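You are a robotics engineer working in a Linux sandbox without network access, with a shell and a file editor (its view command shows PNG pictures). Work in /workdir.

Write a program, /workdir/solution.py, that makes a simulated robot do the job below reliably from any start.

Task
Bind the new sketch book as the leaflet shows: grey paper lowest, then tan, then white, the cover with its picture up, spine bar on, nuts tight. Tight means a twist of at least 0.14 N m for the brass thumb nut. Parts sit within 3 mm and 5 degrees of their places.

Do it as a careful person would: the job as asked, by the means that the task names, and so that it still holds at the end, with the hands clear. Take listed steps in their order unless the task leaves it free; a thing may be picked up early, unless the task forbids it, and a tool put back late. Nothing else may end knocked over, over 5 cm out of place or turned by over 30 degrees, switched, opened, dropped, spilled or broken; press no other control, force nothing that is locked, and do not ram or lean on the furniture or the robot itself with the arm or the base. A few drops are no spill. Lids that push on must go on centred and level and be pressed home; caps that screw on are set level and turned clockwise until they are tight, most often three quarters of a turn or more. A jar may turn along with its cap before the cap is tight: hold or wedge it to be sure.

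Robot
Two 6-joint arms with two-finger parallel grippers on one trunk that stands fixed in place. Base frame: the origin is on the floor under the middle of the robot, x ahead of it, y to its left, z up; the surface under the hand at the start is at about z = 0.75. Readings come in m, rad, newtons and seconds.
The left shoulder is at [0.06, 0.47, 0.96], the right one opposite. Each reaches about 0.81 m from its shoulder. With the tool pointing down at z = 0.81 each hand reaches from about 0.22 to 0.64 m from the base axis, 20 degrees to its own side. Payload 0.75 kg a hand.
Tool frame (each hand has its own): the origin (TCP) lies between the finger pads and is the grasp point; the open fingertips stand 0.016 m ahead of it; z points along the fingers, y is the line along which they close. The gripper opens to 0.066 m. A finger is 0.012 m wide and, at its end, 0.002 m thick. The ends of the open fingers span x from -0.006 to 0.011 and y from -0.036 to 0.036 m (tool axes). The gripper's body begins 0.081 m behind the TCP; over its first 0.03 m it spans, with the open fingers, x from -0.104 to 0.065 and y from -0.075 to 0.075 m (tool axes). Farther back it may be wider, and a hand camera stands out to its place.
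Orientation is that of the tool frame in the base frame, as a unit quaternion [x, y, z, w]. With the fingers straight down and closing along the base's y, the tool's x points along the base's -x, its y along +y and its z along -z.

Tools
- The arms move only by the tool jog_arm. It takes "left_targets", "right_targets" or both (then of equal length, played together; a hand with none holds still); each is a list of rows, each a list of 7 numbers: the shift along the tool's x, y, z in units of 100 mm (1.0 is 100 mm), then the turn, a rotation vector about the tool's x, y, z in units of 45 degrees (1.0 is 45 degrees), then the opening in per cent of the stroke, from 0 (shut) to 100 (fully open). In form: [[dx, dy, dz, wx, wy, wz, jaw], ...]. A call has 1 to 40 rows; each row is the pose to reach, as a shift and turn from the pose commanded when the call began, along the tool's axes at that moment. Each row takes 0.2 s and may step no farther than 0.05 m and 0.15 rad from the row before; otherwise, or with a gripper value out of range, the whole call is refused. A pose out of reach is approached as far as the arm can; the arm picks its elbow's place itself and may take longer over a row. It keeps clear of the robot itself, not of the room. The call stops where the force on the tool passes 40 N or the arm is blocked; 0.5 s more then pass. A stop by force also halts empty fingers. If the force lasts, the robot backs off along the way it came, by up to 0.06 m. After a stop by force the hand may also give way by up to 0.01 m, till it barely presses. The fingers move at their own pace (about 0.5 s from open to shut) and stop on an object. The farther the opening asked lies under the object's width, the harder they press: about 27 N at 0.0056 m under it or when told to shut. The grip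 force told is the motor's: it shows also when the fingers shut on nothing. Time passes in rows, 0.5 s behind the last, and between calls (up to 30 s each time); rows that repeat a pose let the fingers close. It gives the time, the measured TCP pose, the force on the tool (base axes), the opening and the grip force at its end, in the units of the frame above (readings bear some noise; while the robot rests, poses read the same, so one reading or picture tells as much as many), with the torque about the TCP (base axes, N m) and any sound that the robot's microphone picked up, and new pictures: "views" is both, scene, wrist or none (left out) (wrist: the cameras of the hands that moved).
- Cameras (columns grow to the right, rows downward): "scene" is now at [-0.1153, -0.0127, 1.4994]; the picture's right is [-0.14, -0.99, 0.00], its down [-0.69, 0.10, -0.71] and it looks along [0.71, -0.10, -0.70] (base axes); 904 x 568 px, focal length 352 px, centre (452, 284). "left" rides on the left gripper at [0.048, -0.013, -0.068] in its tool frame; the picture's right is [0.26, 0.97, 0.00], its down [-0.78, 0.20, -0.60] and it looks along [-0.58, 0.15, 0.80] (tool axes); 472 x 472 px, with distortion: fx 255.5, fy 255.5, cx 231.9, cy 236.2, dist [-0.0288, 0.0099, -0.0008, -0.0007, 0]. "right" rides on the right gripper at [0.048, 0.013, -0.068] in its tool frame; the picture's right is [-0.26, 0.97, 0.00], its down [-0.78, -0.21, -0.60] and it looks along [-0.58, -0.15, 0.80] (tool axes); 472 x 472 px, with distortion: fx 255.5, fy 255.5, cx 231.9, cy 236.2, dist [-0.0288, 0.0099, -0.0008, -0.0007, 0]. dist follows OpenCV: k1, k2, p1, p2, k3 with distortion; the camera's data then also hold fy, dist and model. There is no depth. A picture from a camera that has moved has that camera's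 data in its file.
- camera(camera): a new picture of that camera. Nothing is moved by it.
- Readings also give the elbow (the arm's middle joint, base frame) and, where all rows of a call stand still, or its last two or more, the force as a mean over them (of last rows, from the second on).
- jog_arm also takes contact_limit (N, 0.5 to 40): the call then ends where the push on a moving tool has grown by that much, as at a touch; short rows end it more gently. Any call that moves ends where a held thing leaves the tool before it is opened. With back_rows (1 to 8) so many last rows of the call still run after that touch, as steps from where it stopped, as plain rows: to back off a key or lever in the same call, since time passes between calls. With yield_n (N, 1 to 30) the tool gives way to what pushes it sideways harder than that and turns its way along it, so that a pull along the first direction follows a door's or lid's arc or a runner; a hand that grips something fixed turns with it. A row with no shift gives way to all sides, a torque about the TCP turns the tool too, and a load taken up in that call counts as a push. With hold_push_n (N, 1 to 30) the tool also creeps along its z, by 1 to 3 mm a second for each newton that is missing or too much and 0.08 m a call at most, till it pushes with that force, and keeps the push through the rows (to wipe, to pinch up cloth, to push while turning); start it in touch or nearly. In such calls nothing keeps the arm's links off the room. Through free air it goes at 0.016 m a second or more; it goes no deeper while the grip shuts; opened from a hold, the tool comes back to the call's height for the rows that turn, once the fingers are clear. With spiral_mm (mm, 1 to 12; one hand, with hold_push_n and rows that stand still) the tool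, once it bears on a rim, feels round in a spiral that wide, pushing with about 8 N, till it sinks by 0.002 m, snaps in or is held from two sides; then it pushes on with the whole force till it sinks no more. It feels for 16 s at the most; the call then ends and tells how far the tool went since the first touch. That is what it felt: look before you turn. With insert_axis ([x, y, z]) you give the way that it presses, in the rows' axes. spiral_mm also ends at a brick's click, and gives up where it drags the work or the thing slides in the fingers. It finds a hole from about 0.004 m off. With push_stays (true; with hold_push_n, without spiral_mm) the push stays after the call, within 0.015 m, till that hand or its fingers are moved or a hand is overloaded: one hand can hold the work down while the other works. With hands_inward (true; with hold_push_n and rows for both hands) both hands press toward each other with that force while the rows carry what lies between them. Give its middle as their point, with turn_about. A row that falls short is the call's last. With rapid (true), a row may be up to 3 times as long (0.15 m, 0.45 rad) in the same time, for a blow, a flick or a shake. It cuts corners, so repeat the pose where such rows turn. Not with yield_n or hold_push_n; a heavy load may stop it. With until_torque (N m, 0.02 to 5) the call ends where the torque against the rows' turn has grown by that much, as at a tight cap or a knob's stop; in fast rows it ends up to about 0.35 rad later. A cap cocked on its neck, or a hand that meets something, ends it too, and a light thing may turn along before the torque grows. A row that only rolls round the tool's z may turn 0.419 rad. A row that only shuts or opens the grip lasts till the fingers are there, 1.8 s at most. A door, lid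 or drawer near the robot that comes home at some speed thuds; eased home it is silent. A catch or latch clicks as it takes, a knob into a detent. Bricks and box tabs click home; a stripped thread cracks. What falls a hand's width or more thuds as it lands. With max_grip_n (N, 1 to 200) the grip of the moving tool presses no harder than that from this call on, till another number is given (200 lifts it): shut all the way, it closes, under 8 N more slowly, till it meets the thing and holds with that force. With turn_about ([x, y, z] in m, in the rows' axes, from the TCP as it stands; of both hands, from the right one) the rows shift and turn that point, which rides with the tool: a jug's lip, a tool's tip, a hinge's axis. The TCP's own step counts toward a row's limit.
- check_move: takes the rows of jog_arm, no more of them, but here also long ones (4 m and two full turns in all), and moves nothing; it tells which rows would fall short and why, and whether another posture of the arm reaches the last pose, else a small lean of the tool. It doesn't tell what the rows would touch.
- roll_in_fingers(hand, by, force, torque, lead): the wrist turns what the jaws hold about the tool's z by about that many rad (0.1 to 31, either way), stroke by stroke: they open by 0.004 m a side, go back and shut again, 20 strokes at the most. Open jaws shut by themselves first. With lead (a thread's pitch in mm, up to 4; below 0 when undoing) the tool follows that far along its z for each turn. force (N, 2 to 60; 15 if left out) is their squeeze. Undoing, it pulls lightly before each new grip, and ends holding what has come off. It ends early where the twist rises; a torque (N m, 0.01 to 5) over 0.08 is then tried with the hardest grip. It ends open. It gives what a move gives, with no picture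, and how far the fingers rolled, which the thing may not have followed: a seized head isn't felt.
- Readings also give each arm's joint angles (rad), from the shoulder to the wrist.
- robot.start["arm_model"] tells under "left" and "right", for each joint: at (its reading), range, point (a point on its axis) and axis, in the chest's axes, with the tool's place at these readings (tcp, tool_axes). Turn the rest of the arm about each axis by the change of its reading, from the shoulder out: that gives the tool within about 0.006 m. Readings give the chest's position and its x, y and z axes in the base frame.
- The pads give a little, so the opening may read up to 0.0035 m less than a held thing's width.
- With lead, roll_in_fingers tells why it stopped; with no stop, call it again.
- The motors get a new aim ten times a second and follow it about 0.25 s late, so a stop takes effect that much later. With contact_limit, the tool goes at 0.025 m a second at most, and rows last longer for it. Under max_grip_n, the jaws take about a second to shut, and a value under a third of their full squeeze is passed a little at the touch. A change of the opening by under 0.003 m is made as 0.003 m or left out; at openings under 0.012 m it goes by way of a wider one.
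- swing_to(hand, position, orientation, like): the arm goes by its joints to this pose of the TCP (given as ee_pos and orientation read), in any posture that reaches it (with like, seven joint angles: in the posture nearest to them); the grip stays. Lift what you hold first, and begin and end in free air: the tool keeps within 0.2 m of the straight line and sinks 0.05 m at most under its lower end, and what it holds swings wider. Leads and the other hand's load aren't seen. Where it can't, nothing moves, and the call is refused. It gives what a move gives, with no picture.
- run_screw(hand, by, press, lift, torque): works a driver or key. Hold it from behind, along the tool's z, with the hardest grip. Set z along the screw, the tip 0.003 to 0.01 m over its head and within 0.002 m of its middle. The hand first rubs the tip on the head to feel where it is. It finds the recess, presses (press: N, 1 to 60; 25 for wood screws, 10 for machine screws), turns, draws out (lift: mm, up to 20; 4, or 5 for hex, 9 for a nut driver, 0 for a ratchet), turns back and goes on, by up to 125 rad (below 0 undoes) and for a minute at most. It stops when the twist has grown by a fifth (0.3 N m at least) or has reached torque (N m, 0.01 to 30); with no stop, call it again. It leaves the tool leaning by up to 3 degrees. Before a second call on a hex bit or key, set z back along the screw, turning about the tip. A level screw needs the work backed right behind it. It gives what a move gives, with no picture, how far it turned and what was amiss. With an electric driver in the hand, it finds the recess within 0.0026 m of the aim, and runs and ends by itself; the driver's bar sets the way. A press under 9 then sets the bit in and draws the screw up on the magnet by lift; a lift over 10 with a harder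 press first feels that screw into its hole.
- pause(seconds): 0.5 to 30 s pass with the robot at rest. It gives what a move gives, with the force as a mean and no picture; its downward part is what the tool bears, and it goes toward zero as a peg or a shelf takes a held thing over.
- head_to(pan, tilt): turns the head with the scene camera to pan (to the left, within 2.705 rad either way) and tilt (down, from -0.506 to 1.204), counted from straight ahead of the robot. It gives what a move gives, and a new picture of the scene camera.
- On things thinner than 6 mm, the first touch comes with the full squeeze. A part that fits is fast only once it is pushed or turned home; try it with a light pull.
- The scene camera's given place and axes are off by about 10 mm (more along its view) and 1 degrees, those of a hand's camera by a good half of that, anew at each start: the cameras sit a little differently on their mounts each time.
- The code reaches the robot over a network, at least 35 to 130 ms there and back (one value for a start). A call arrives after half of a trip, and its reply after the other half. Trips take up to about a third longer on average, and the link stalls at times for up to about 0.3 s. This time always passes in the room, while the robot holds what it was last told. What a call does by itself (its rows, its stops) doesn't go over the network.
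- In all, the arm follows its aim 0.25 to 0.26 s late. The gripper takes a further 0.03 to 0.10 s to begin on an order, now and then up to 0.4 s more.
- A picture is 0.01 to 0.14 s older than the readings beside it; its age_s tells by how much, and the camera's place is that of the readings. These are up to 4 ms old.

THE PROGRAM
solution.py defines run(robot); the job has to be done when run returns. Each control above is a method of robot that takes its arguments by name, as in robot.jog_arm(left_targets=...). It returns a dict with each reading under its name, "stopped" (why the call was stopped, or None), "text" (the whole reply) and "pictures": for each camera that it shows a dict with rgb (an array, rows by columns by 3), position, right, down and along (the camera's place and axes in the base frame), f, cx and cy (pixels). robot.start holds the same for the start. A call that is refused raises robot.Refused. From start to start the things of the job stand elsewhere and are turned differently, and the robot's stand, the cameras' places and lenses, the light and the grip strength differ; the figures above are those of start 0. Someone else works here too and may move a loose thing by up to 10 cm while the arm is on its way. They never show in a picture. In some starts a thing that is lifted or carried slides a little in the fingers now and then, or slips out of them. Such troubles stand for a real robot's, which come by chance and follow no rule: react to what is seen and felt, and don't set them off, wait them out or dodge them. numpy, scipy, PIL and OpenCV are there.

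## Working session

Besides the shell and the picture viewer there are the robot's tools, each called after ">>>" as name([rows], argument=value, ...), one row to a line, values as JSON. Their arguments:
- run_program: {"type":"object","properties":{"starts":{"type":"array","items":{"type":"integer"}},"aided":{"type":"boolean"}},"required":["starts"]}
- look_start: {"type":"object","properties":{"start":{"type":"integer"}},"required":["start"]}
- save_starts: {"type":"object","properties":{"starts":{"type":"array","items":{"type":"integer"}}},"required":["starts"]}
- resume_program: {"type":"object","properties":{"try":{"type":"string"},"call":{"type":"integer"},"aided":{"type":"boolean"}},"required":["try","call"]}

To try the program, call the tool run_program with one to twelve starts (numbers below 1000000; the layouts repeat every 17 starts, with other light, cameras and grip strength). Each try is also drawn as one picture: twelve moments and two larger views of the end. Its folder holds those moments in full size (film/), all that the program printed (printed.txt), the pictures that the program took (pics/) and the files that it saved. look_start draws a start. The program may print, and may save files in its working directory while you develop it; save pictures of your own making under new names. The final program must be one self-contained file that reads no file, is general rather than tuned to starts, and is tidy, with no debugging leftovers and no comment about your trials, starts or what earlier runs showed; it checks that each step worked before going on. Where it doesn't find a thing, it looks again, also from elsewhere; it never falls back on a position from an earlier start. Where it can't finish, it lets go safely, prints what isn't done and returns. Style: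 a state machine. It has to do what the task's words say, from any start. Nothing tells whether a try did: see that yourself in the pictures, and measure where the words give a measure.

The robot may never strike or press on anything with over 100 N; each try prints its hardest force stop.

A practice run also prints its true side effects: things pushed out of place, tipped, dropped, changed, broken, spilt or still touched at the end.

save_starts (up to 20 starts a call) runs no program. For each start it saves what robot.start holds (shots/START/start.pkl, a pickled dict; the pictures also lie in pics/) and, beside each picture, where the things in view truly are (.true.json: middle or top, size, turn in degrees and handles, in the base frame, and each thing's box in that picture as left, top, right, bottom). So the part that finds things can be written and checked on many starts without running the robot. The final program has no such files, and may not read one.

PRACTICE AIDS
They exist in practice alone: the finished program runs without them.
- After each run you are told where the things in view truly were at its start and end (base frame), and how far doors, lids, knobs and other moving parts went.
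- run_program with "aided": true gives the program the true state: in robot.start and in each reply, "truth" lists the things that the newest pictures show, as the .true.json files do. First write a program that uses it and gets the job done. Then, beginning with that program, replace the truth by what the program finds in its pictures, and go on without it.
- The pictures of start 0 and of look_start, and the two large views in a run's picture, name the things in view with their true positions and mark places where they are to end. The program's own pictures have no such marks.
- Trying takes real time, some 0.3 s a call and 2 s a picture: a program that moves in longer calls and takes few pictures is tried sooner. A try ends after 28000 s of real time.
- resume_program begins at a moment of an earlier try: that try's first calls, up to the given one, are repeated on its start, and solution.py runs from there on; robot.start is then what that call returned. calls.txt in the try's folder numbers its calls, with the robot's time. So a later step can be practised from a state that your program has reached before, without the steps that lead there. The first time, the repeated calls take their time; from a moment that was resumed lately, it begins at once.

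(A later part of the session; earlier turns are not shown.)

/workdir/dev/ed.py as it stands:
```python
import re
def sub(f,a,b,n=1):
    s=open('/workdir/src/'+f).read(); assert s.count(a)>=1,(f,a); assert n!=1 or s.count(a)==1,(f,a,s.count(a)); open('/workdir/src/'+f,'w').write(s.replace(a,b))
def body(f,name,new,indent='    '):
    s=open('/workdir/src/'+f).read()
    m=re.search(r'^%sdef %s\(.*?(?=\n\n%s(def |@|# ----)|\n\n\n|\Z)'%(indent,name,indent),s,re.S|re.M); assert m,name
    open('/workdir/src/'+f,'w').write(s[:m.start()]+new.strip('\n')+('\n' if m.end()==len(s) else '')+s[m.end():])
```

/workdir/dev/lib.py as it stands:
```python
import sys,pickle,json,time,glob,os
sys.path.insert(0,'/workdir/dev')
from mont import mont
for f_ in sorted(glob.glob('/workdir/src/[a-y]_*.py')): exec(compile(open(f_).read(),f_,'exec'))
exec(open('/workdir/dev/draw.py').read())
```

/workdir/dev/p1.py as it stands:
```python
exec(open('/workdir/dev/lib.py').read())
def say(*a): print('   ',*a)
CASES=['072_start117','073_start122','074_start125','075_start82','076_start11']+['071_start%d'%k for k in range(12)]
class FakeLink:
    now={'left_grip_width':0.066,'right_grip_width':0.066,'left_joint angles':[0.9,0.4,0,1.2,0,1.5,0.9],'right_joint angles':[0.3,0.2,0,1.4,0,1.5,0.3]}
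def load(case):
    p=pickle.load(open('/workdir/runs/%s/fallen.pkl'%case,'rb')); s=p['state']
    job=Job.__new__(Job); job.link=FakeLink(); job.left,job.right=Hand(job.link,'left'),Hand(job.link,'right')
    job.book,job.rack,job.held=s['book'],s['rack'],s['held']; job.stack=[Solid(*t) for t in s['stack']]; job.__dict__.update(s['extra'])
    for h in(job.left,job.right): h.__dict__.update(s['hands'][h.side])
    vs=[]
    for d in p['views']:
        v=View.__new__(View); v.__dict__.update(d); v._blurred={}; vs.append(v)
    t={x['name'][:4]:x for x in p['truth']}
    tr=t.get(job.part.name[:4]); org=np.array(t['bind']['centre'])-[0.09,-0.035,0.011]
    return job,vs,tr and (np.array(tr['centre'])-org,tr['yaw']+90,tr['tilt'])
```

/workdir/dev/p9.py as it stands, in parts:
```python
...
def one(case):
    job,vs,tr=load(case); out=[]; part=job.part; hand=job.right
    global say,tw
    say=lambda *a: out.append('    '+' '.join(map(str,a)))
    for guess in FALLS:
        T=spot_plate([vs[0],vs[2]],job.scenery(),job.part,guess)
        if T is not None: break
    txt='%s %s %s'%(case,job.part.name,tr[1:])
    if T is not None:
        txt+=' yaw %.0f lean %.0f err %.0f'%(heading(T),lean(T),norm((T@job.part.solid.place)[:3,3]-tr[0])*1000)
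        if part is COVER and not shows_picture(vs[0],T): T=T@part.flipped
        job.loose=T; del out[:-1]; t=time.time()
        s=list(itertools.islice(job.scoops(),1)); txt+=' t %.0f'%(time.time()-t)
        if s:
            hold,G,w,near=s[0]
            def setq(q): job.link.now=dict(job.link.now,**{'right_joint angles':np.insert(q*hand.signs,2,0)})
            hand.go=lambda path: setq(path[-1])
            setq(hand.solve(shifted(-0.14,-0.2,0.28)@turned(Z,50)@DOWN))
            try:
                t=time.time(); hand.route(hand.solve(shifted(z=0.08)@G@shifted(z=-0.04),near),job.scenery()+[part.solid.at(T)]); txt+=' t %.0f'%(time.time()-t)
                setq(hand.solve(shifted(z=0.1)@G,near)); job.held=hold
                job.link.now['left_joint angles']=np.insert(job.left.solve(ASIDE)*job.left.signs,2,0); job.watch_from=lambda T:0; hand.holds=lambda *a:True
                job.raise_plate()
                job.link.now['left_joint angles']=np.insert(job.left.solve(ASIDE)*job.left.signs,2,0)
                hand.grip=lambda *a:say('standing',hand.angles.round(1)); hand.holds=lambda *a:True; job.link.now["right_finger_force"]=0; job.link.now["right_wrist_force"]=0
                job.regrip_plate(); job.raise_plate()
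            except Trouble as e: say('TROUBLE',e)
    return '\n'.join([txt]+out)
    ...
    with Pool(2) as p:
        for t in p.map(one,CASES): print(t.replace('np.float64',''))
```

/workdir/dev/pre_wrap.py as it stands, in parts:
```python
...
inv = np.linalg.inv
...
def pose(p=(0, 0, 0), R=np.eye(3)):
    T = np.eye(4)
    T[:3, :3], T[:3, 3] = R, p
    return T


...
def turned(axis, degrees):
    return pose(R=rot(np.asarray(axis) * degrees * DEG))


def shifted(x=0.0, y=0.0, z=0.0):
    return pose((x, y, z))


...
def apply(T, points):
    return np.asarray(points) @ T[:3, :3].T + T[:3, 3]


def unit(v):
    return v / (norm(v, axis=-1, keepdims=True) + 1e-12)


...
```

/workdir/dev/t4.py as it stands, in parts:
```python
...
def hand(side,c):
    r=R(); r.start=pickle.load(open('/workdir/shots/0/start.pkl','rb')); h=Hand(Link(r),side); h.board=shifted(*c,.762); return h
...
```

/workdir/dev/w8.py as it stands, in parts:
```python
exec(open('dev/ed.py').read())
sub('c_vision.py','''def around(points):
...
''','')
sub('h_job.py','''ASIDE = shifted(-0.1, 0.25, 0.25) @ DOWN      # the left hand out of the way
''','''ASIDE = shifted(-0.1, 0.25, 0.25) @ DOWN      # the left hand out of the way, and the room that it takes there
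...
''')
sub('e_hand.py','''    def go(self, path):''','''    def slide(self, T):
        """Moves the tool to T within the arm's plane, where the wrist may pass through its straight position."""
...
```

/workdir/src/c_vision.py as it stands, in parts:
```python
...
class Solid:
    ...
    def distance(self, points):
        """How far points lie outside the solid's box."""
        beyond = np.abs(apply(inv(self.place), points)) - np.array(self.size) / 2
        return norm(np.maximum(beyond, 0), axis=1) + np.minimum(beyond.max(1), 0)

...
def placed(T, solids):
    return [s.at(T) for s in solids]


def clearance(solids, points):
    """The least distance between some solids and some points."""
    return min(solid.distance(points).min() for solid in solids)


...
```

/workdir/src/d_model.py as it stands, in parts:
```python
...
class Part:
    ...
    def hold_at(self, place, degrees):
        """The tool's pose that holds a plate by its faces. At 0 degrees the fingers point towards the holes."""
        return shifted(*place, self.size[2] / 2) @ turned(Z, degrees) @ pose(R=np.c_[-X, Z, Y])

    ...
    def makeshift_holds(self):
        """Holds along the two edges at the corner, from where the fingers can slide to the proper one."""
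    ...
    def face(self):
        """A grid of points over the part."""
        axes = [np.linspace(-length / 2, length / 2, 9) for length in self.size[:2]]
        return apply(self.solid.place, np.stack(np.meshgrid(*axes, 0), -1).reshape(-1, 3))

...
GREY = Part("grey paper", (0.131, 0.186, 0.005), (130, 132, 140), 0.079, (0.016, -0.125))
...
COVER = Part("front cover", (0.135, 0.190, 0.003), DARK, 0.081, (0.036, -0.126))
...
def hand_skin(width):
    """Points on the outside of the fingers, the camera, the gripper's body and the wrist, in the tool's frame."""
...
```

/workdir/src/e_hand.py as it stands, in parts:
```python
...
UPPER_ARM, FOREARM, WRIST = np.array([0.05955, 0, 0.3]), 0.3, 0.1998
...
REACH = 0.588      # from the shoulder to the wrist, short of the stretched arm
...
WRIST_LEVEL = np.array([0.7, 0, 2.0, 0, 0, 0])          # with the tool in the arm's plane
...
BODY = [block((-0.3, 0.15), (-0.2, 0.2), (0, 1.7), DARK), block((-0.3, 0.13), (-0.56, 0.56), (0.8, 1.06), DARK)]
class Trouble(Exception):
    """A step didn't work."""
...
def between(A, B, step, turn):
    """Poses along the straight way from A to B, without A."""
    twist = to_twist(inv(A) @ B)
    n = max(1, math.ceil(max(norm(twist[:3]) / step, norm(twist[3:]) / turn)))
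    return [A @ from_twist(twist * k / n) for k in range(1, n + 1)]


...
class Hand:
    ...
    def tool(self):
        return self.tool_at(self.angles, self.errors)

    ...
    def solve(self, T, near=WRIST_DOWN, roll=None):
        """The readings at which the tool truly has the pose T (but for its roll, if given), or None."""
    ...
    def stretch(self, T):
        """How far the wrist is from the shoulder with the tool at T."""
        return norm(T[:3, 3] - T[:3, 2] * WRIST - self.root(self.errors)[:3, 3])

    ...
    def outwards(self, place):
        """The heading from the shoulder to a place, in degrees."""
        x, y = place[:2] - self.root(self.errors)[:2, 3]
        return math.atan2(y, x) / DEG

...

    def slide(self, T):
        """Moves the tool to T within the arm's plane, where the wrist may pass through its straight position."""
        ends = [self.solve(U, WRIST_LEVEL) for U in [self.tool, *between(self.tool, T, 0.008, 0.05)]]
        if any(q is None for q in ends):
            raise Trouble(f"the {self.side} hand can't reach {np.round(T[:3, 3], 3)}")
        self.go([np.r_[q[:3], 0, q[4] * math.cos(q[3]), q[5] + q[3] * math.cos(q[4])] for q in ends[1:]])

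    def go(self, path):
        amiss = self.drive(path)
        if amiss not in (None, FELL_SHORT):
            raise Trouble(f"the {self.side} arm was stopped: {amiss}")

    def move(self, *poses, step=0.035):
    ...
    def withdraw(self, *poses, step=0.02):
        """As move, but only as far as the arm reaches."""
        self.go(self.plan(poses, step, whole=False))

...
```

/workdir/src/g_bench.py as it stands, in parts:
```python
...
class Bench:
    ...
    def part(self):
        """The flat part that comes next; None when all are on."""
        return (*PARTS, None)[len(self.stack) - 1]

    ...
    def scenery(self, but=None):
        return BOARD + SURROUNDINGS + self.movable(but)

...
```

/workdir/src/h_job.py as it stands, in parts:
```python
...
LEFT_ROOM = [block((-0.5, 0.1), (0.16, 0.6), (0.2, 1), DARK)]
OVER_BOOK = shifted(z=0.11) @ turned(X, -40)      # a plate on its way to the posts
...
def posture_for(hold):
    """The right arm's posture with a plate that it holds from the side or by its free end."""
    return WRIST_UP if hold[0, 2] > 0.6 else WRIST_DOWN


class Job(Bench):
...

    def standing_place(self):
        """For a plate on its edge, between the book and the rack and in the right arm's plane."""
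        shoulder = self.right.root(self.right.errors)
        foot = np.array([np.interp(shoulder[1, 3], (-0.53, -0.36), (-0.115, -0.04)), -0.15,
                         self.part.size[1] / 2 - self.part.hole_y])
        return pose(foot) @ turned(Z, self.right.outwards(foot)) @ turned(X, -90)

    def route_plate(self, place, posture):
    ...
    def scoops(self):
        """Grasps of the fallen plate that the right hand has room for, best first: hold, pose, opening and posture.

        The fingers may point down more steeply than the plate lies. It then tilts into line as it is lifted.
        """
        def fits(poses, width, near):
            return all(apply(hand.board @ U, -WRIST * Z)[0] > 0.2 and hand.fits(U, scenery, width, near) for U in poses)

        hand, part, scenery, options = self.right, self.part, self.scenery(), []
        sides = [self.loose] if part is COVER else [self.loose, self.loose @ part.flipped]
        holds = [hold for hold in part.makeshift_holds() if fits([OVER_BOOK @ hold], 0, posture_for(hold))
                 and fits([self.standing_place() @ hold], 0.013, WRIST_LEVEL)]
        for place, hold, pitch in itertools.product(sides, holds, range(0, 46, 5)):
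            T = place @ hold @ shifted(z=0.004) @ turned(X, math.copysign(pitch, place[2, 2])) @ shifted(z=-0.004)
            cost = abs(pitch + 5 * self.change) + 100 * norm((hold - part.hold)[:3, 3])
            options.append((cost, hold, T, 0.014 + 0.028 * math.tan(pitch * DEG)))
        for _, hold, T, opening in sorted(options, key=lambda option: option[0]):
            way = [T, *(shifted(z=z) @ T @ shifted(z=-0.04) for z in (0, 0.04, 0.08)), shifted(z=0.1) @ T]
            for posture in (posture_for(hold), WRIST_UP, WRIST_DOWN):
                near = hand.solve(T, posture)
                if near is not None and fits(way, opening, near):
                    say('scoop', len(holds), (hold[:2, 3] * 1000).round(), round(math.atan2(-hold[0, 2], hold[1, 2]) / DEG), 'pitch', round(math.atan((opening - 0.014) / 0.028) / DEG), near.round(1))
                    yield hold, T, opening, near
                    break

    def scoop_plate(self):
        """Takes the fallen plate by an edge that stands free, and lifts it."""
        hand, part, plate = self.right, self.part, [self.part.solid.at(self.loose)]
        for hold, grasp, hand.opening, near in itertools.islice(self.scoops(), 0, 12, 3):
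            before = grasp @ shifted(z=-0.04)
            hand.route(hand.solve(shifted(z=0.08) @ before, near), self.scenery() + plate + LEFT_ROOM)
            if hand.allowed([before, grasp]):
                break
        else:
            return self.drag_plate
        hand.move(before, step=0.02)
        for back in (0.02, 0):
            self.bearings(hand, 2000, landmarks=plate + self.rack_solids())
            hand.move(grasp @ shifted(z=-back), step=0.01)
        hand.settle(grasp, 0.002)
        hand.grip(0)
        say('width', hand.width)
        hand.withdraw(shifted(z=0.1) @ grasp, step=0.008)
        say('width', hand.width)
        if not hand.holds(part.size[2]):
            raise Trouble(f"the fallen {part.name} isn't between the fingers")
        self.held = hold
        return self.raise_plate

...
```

```bash
cd /workdir && cat > dev/p10.py <<'E'
exec(open('/workdir/dev/p1.py').read())
job,vs,tr=load('072_start117'); hand=job.right; hand.errors*=0; part=GREY; scen=job.scenery()
for by in (-0.12,-0.07,-0.02,0.03,0.07):
    hand.board=shifted(0.475,by,0.762); res=[]
    for x,y in itertools.product(np.arange(-0.13,0,0.01),np.arange(-0.19,-0.12,0.005)):
        foot=np.array([x,y,0.014]); S=pose(foot)@turned(Z,hand.outwards(foot))@turned(X,-90)
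        pts=apply(S,part.face()); 
        c1=clearance(scen[1:],pts+[0,0,0.015]); c2=min(clearance(scen,apply(S@H,hand_skin(0.013)[::3])) for H in (part.hold,COVER.hold,part.hold_at(part.corner+0.012,-45)))
        st=hand.stretch(shifted(z=0.04)@S@part.hold_at((0.048,-0.165),0)); wx=apply(hand.board@S@part.hold,-WRIST*Z)[0]
        if st<REACH and wx>0.21 and pts[:,0].min()>-0.162: res.append((round(min(c1,c2)*1000),round(x,3),round(y,3),round(c1*1000),round(c2*1000),round(st,3),round(wx,3)))
    print(by,[tuple(map(float,r)) for r in sorted(res)[::-1][:3]])
E
python dev/p10.py
```

```text
-0.12 [(18.0, -0.06, -0.145, 18.0, 18.0, 0.508, 0.217), (15.0, -0.06, -0.15, 23.0, 15.0, 0.506, 0.216), (14.0, -0.06, -0.155, 27.0, 14.0, 0.504, 0.214)]
-0.07 [(18.0, -0.07, -0.155, 22.0, 18.0, 0.52, 0.218), (17.0, -0.07, -0.15, 17.0, 19.0, 0.523, 0.219), (16.0, -0.07, -0.16, 27.0, 16.0, 0.518, 0.217)]
-0.02 [(27.0, -0.09, -0.165, 27.0, 29.0, 0.529, 0.212), (27.0, -0.09, -0.17, 27.0, 28.0, 0.526, 0.211), (21.0, -0.08, -0.16, 22.0, 21.0, 0.538, 0.221)]
0.03 [(27.0, -0.1, -0.17, 27.0, 35.0, 0.55, 0.216), (27.0, -0.1, -0.175, 27.0, 34.0, 0.547, 0.215), (27.0, -0.1, -0.18, 27.0, 34.0, 0.544, 0.214)]
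0.07 [(27.0, -0.1, -0.175, 27.0, 29.0, 0.574, 0.224), (27.0, -0.1, -0.18, 27.0, 29.0, 0.571, 0.223), (27.0, -0.1, -0.185, 27.0, 30.0, 0.567, 0.222)]
```

```bash
cd /workdir && cat > dev/w9.py <<'E'
exec(open('dev/ed.py').read())
body('h_job.py','standing_place','''
    def standing_place(self):
        """For a plate on its edge: in front of the gap between the book and the rack, and in the right arm's plane."""
        further = np.interp(self.right.root(self.right.errors)[1, 3], (-0.49, -0.36), (0, 1))
        foot = np.array([-0.1 + 0.04 * further, -0.175 + 0.03 * further, self.part.size[1] / 2 - self.part.hole_y])
        return pose(foot) @ turned(Z, self.right.outwards(foot)) @ turned(X, -90)
''')
body('e_hand.py','slide','''
    def slide(self, T):
        """Moves the tool to T with its y across the arm's plane, so that the wrist can pass its straight position."""
        root, path = self.root(self.errors), []
        for U in between(self.tool, T, 0.008, 0.05):
            across = unit(np.cross(root[:3, 2], (U - root)[:3, 3]))
            side = unit(np.cross(across, U[:3, 2]))
            path.append(self.solve(pose(U[:3, 3], np.c_[side, across, np.cross(side, across)]), WRIST_LEVEL))
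        if any(q is None for q in path):
            raise Trouble(f"the {self.side} hand can't reach {np.round(T[:3, 3], 3)}")
        self.go(path)
''')
sub('h_job.py',"""        hand.withdraw(shifted(z=0.1) @ grasp, step=0.008)
""","""        lowest = apply(grasp @ inv(hold), part.face())[:, 2].min()
        hand.withdraw(shifted(z=max(0.1, 0.1 - lowest)) @ grasp, step=0.008)
""")
E
python dev/w9.py && sed -i 's/setq(hand.solve(shifted(z=0.1)@G,near)); job.held=hold/setq(near); hand.withdraw(shifted(z=max(0.1,0.1-apply(G@inv(hold),part.face())[:,2].min()))@G,step=0.008); job.held=hold/' dev/p9.py && OMP_NUM_THREADS=1 python dev/p9.py | grep -v "fallen\|picture\|standing \[ *[0-9]\.[0-9] " | sed 's/route.*room/room/' | cut -c1-150 | tr '\n' '|' | sed 's/|    / | /g; s/|07/\n07/g'
```

```text
072_start117 grey paper (-7.0, 40) yaw 7 lean 40 err 1 t 2 t 2 | scoop 31 [  47. -164.] 15 pitch 0 [0.  0.2 2.8 1.8 1.1 1.1] | room 36 scatter 0.26 | room 6 scatter 0.20 | room 6 scatter 0.04 | standing [-0.0 0.0 0.0 mm -0.0 -0.0 -0.3 deg] [ 0.66  0.47  1.33 -0.04  1.64 -0.04] 0 | width 0.066 0 [0.0 -0.0 -0.0 mm -0.4 0.0 -0.1 deg] | room 3 scatter 0.00
073_start122 front cover (18.0, 24) yaw 18 lean 25 err 2 t 2 t 0 | scoop 51 [  48. -168.] 0 pitch 35 [ 0.4  0.7  1.7  1.4  1.  -1.3] | room 40 scatter 0.00 | room 40 scatter 0.00 | room 25 scatter 0.26 | standing [-0.0 0.0 -0.0 mm 0.0 -0.0 -0.2 deg] [ 0.85  0.62  1.04 -0.03  1.5  -0.07] 0 | width 0.066 0 [-0.0 0.0 -0.0 mm -0.2 -0.0 -0.1 deg] | room 30 scatter 0.00
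074_start125 white paper (-26.0, 16) yaw -26 lean 16 err 1 t 1 t 2 | scoop 28 [ -26. -165.] -30 pitch 25 [-0.2  0.5  2.5  1.3  1.1  1.5] | room 15 scatter 0.26 | room 5 scatter 0.56 | room 13 scatter 0.20 | standing [-0.0 0.0 0.0 mm -0.2 0.0 -0.3 deg] [ 0.67 -0.22  2.33 -0.04  0.52 -0.  ] 0 | width 0.066 0 [-0.0 0.0 -0.0 mm -0.4 0.0 -0.2 deg] | room 23 scatter 0.00
075_start82 front cover (-22.0, 3) yaw -22 lean 4 err 1 t 1 t 0 | scoop 51 [ -28. -169.] -30 pitch 25 [ 0.9  0.6  2.4  0.2 -1.   1.6] | room 40 scatter 0.00 | room 40 scatter 0.04 | room 25 scatter 0.26 | standing [-0.0 0.0 -0.0 mm -0.1 -0.0 -0.2 deg] [ 0.85  0.07  1.99 -0.05  0.58 -0.03] 0 | width 0.066 0 [-0.0 0.0 -0.0 mm -0.2 -0.0 -0.1 deg] | room 30 scatter 0.00
076_start11 tan paper (-11.0, 16) yaw -12 lean 16 err 0 t 3
071_start0 tan paper (211.0, 180) yaw -149 lean 0 err 0 t 2 t 0 | scoop 46 [  -6. -165.] -30 pitch 25 [ 1.2  1.   1.2 -1.1  1.5  0.7] | room 40 scatter 0.00 | room -27 scatter 0.00 | room -1 scatter 0.00 | standing [-0.0 0.0 -0.0 mm -0.1 -0.0 -0.3 deg] [0.64 0.02 2.07 0.05 0.58 0.05] 0 | width 0.066 0 [-0.0 0.0 -0.0 mm -0.3 -0.0 -0.3 deg] | room 11 scatter 0.02
071_start1 grey paper (250.0, 100)
071_start2 white paper (190.0, 180) yaw -170 lean 1 err 1 t 2 t 0 | scoop 49 [ -60. -111.] -45 pitch 45 [ 1.3  0.9  1.3 -0.8  1.3  0.7] | room 40 scatter 0.00 | room 23 scatter 0.20 | room 28 scatter 0.10 | width 0.066 0 [0.0 -0.0 0.0 mm -0.3 0.0 -0.1 deg] | room 34 scatter 0.00
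071_start3 front cover (213.0, 158) yaw -147 lean 23 err 1 t 1
071_start4 front cover (212.0, 160) yaw -147 lean 20 err 2 t 1 t 0 | scoop 43 [  28. -168.] 0 pitch 40 [ 1.3  1.1  0.9 -0.9  1.6  1. ] | room 40 scatter 0.00 | room 21 scatter 0.29 | room 26 scatter 0.26 | width 0.066 0 [0.0 0.0 0.0 mm -0.2 0.0 -0.0 deg] | room 30 scatter 0.01
071_start5 tan paper (173.0, 180) yaw 173 lean 1 err 1 t 1 t 0 | scoop 38 [-59. -53.] -60 pitch 40 [ 1.2  1.1  0.9 -0.8  1.5  0.5] | room 40 scatter 0.00 | room 26 scatter 0.70 | room 26 scatter 0.62 | standing [-0.0 0.0 -0.0 mm -0.3 -0.0 -0.3 deg] [ 0.83  0.37  2.53  0.05 -0.84 -0.02] 0 | width 0.066 0 [-0.0 0.0 -0.0 mm -0.3 -0.0 -0.3 deg] | room 22 scatter 0.17
071_start6 tan paper (45.0, 75)
071_start7 grey paper (201.0, 156) yaw -159 lean 24 err 1 t 1
071_start8 grey paper (-17.0, 5) yaw -17 lean 5 err 1 t 2 t 2 | scoop 32 [ -25. -166.] -45 pitch 35 [ 0.9  0.6  2.3  0.5 -0.8  1.5] | room 16 scatter 0.22 | room 4 scatter 0.00 | room 4 scatter 0.00 | width 0.066 0 [0.0 0.0 0.0 mm -0.4 0.0 -0.1 deg] | room 20 scatter 0.11
071_start9 front cover (178.0, 180) yaw 178 lean 0 err 1 t 1 t 0 | scoop 36 [ -62. -115.] -45 pitch 45 [ 1.3  0.9  1.2 -0.7  1.6  0.7] | room 40 scatter 0.00 | room -18 scatter 0.18 | room 18 scatter 0.26 | standing [-0.0 0.0 -0.0 mm -0.2 -0.0 -0.2 deg] [ 0.74 -0.18  2.66  0.   -0.08 -0.03] 0 | width 0.066 0 [-0.0 0.0 -0.0 mm -0.2 -0.0 -0.1 deg] | room 23 scatter 0.00
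071_start10 front cover (178.0, 180) yaw 178 lean 0 err 1 t 1 t 0 | scoop 36 [-62. -55.] -45 pitch 40 [ 1.3  0.9  1.2 -0.7  1.6  0.7] | room 40 scatter 0.00 | room 35 scatter 0.67 | room 23 scatter 0.21 | width 0.066 0 [0.0 -0.0 0.0 mm -0.1 0.0 -0.3 deg] | room 28 scatter 0.00
071_start11 grey paper (-13.0, 18) yaw -15 lean 18 err 0 t 3|
```

```bash
cd /workdir && python - <<'E'
exec(open('dev/ed.py').read())
sub('h_job.py','''        holds = [hold for hold in part.makeshift_holds() if fits([OVER_BOOK @ hold], 0, posture_for(hold))
                 and fits([self.standing_place() @ hold], 0.013, WRIST_LEVEL)]
''','''        holds = [hold for hold in part.makeshift_holds() if fits([self.standing_place() @ hold], 0.013, WRIST_LEVEL)
                 and fits([shifted(z=z) @ OVER_BOOK @ hold for z in (-0.015, 0)], 0.013, posture_for(hold))]
''')
s=open('/workdir/dev/p9.py').read()
s=s.replace("job.held=hold\n","job.held=hold; O=job.scenery()+LEFT_ROOM+placed(inv(hand.board),BODY); say('who',[(int(np.argmin(d))-len(O),round(min(d)*1000)) for d in ([o.distance(apply(hand.tool,p)).min() for o in O] for p in (hand_skin(0.005),apply(inv(hold),part.face())))],hand.tool[:3,3])\n")
s=s.replace("p.map(one,CASES)","p.map(one,[c for c in CASES if len(sys.argv)<2 or c in sys.argv])")
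open('/workdir/dev/p9.py','w').write(s)
E
OMP_NUM_THREADS=1 python dev/p9.py 071_start0 071_start9 072_start117 074_start125 | grep  "07\|who\|scoop"| cut -c1-190
```

```text
072_start117 grey paper (-7.0, 40) yaw 7 lean 40 err 1 t 2 t 2
    scoop 26 [  47. -164.] 15 pitch 0 [0.  0.2 2.8 1.8 1.1 1.1]
    who [(-1, -24), (-5, 29)] [-0.1355 -0.2074  0.2017]
074_start125 white paper (-26.0, 16) yaw -26 lean 16 err 1 t 1 t 2
    scoop 28 [ -26. -165.] -30 pitch 25 [-0.2  0.5  2.5  1.3  1.1  1.5]
    who [(-1, 11), (-4, 29)] [-0.1064 -0.2705  0.2052]
071_start0 tan paper (211.0, 180) yaw -149 lean 0 err 0 t 2 t 0
    scoop 43 [-60. -31.] -45 pitch 25 [ 1.   0.7  2.   1.6 -1.  -2. ]
    who [(-2, 29), (-5, 10)] [-0.0739 -0.1516  0.1514]
071_start9 front cover (178.0, 180) yaw 178 lean 0 err 1 t 1 t 0
    scoop 36 [ -62. -115.] -45 pitch 45 [ 1.3  0.9  1.2 -0.7  1.6  0.7]
    who [(-3, -34), (-7, 61)] [-0.1173 -0.0144  0.23  ]
```

```bash
cd /workdir && ls src dev | head -150 && wc -l src/*.py
```

```text
dev:
arm.py
base.py
board.py
build.py
clear.py
crop.py
draw.py
e1.py
e10.py
e11.py
e2.py
e20.py
e21.py
e22.py
e23.py
e3.py
e4.py
e5.py
e6.py
e7.py
e8.py
e9.py
ed.py
embed.py
fallen_poses.pkl
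final.py
final_v1.py
final_v2.py
final_v3.py
fing.pkl
fing.py
first.py
kin.py
lg.sh
lib.py
lint.py
mk.sh
mont.py
mv.py
n1.py
n10.py
n11.py
n12.py
n13.py
n14.py
n15.py
n16.py
n17.py
n18.py
n19.py
n2.py
n20.py
n21.py
n22.py
n23.py
n24.py
n3.py
n30.py
n31.py
n4.py
n40.py
n41.py
n5.py
n50.py
n6.py
n60.py
n61.py
n7.py
n8.py
n9.py
p1.py
p10.py
p2.py
p3.py
p4.py
p5.py
p6.py
p7.py
p8.py
p9.py
pk.py
pre_wrap.py
reg.py
res.sh
res1.pkl
res2.pkl
res3.pkl
rise.py
seats.py
seats2.py
show.py
st.py
strokes.py
sum.sh
t0.py
t1.py
t2.py
t3.py
t4.py
t5.py
t6.py
t7.py
t8.py
turns.py
vis0.py
w1.py
w2.py
w3.py
w4.py
w5.py
w6.py
w7.py
w8.py
w9.py
x1.py
x10.py
x11.py
x12.py
x13.py
x14.py
x15.py
x16.py
x17.py
x2.py
x3.py
x4.py
x5.py
x6.py
x7.py
x8.py
x9.py
yaw.py
z_debug.py

src:
a_geo.py
c_vision.py
d_model.py
e_hand.py
f_search.py
g_bench.py
h_job.py
    99 src/a_geo.py
   296 src/c_vision.py
   155 src/d_model.py
   423 src/e_hand.py
   196 src/f_search.py
   126 src/g_bench.py
   944 src/h_job.py
  2239 total
```

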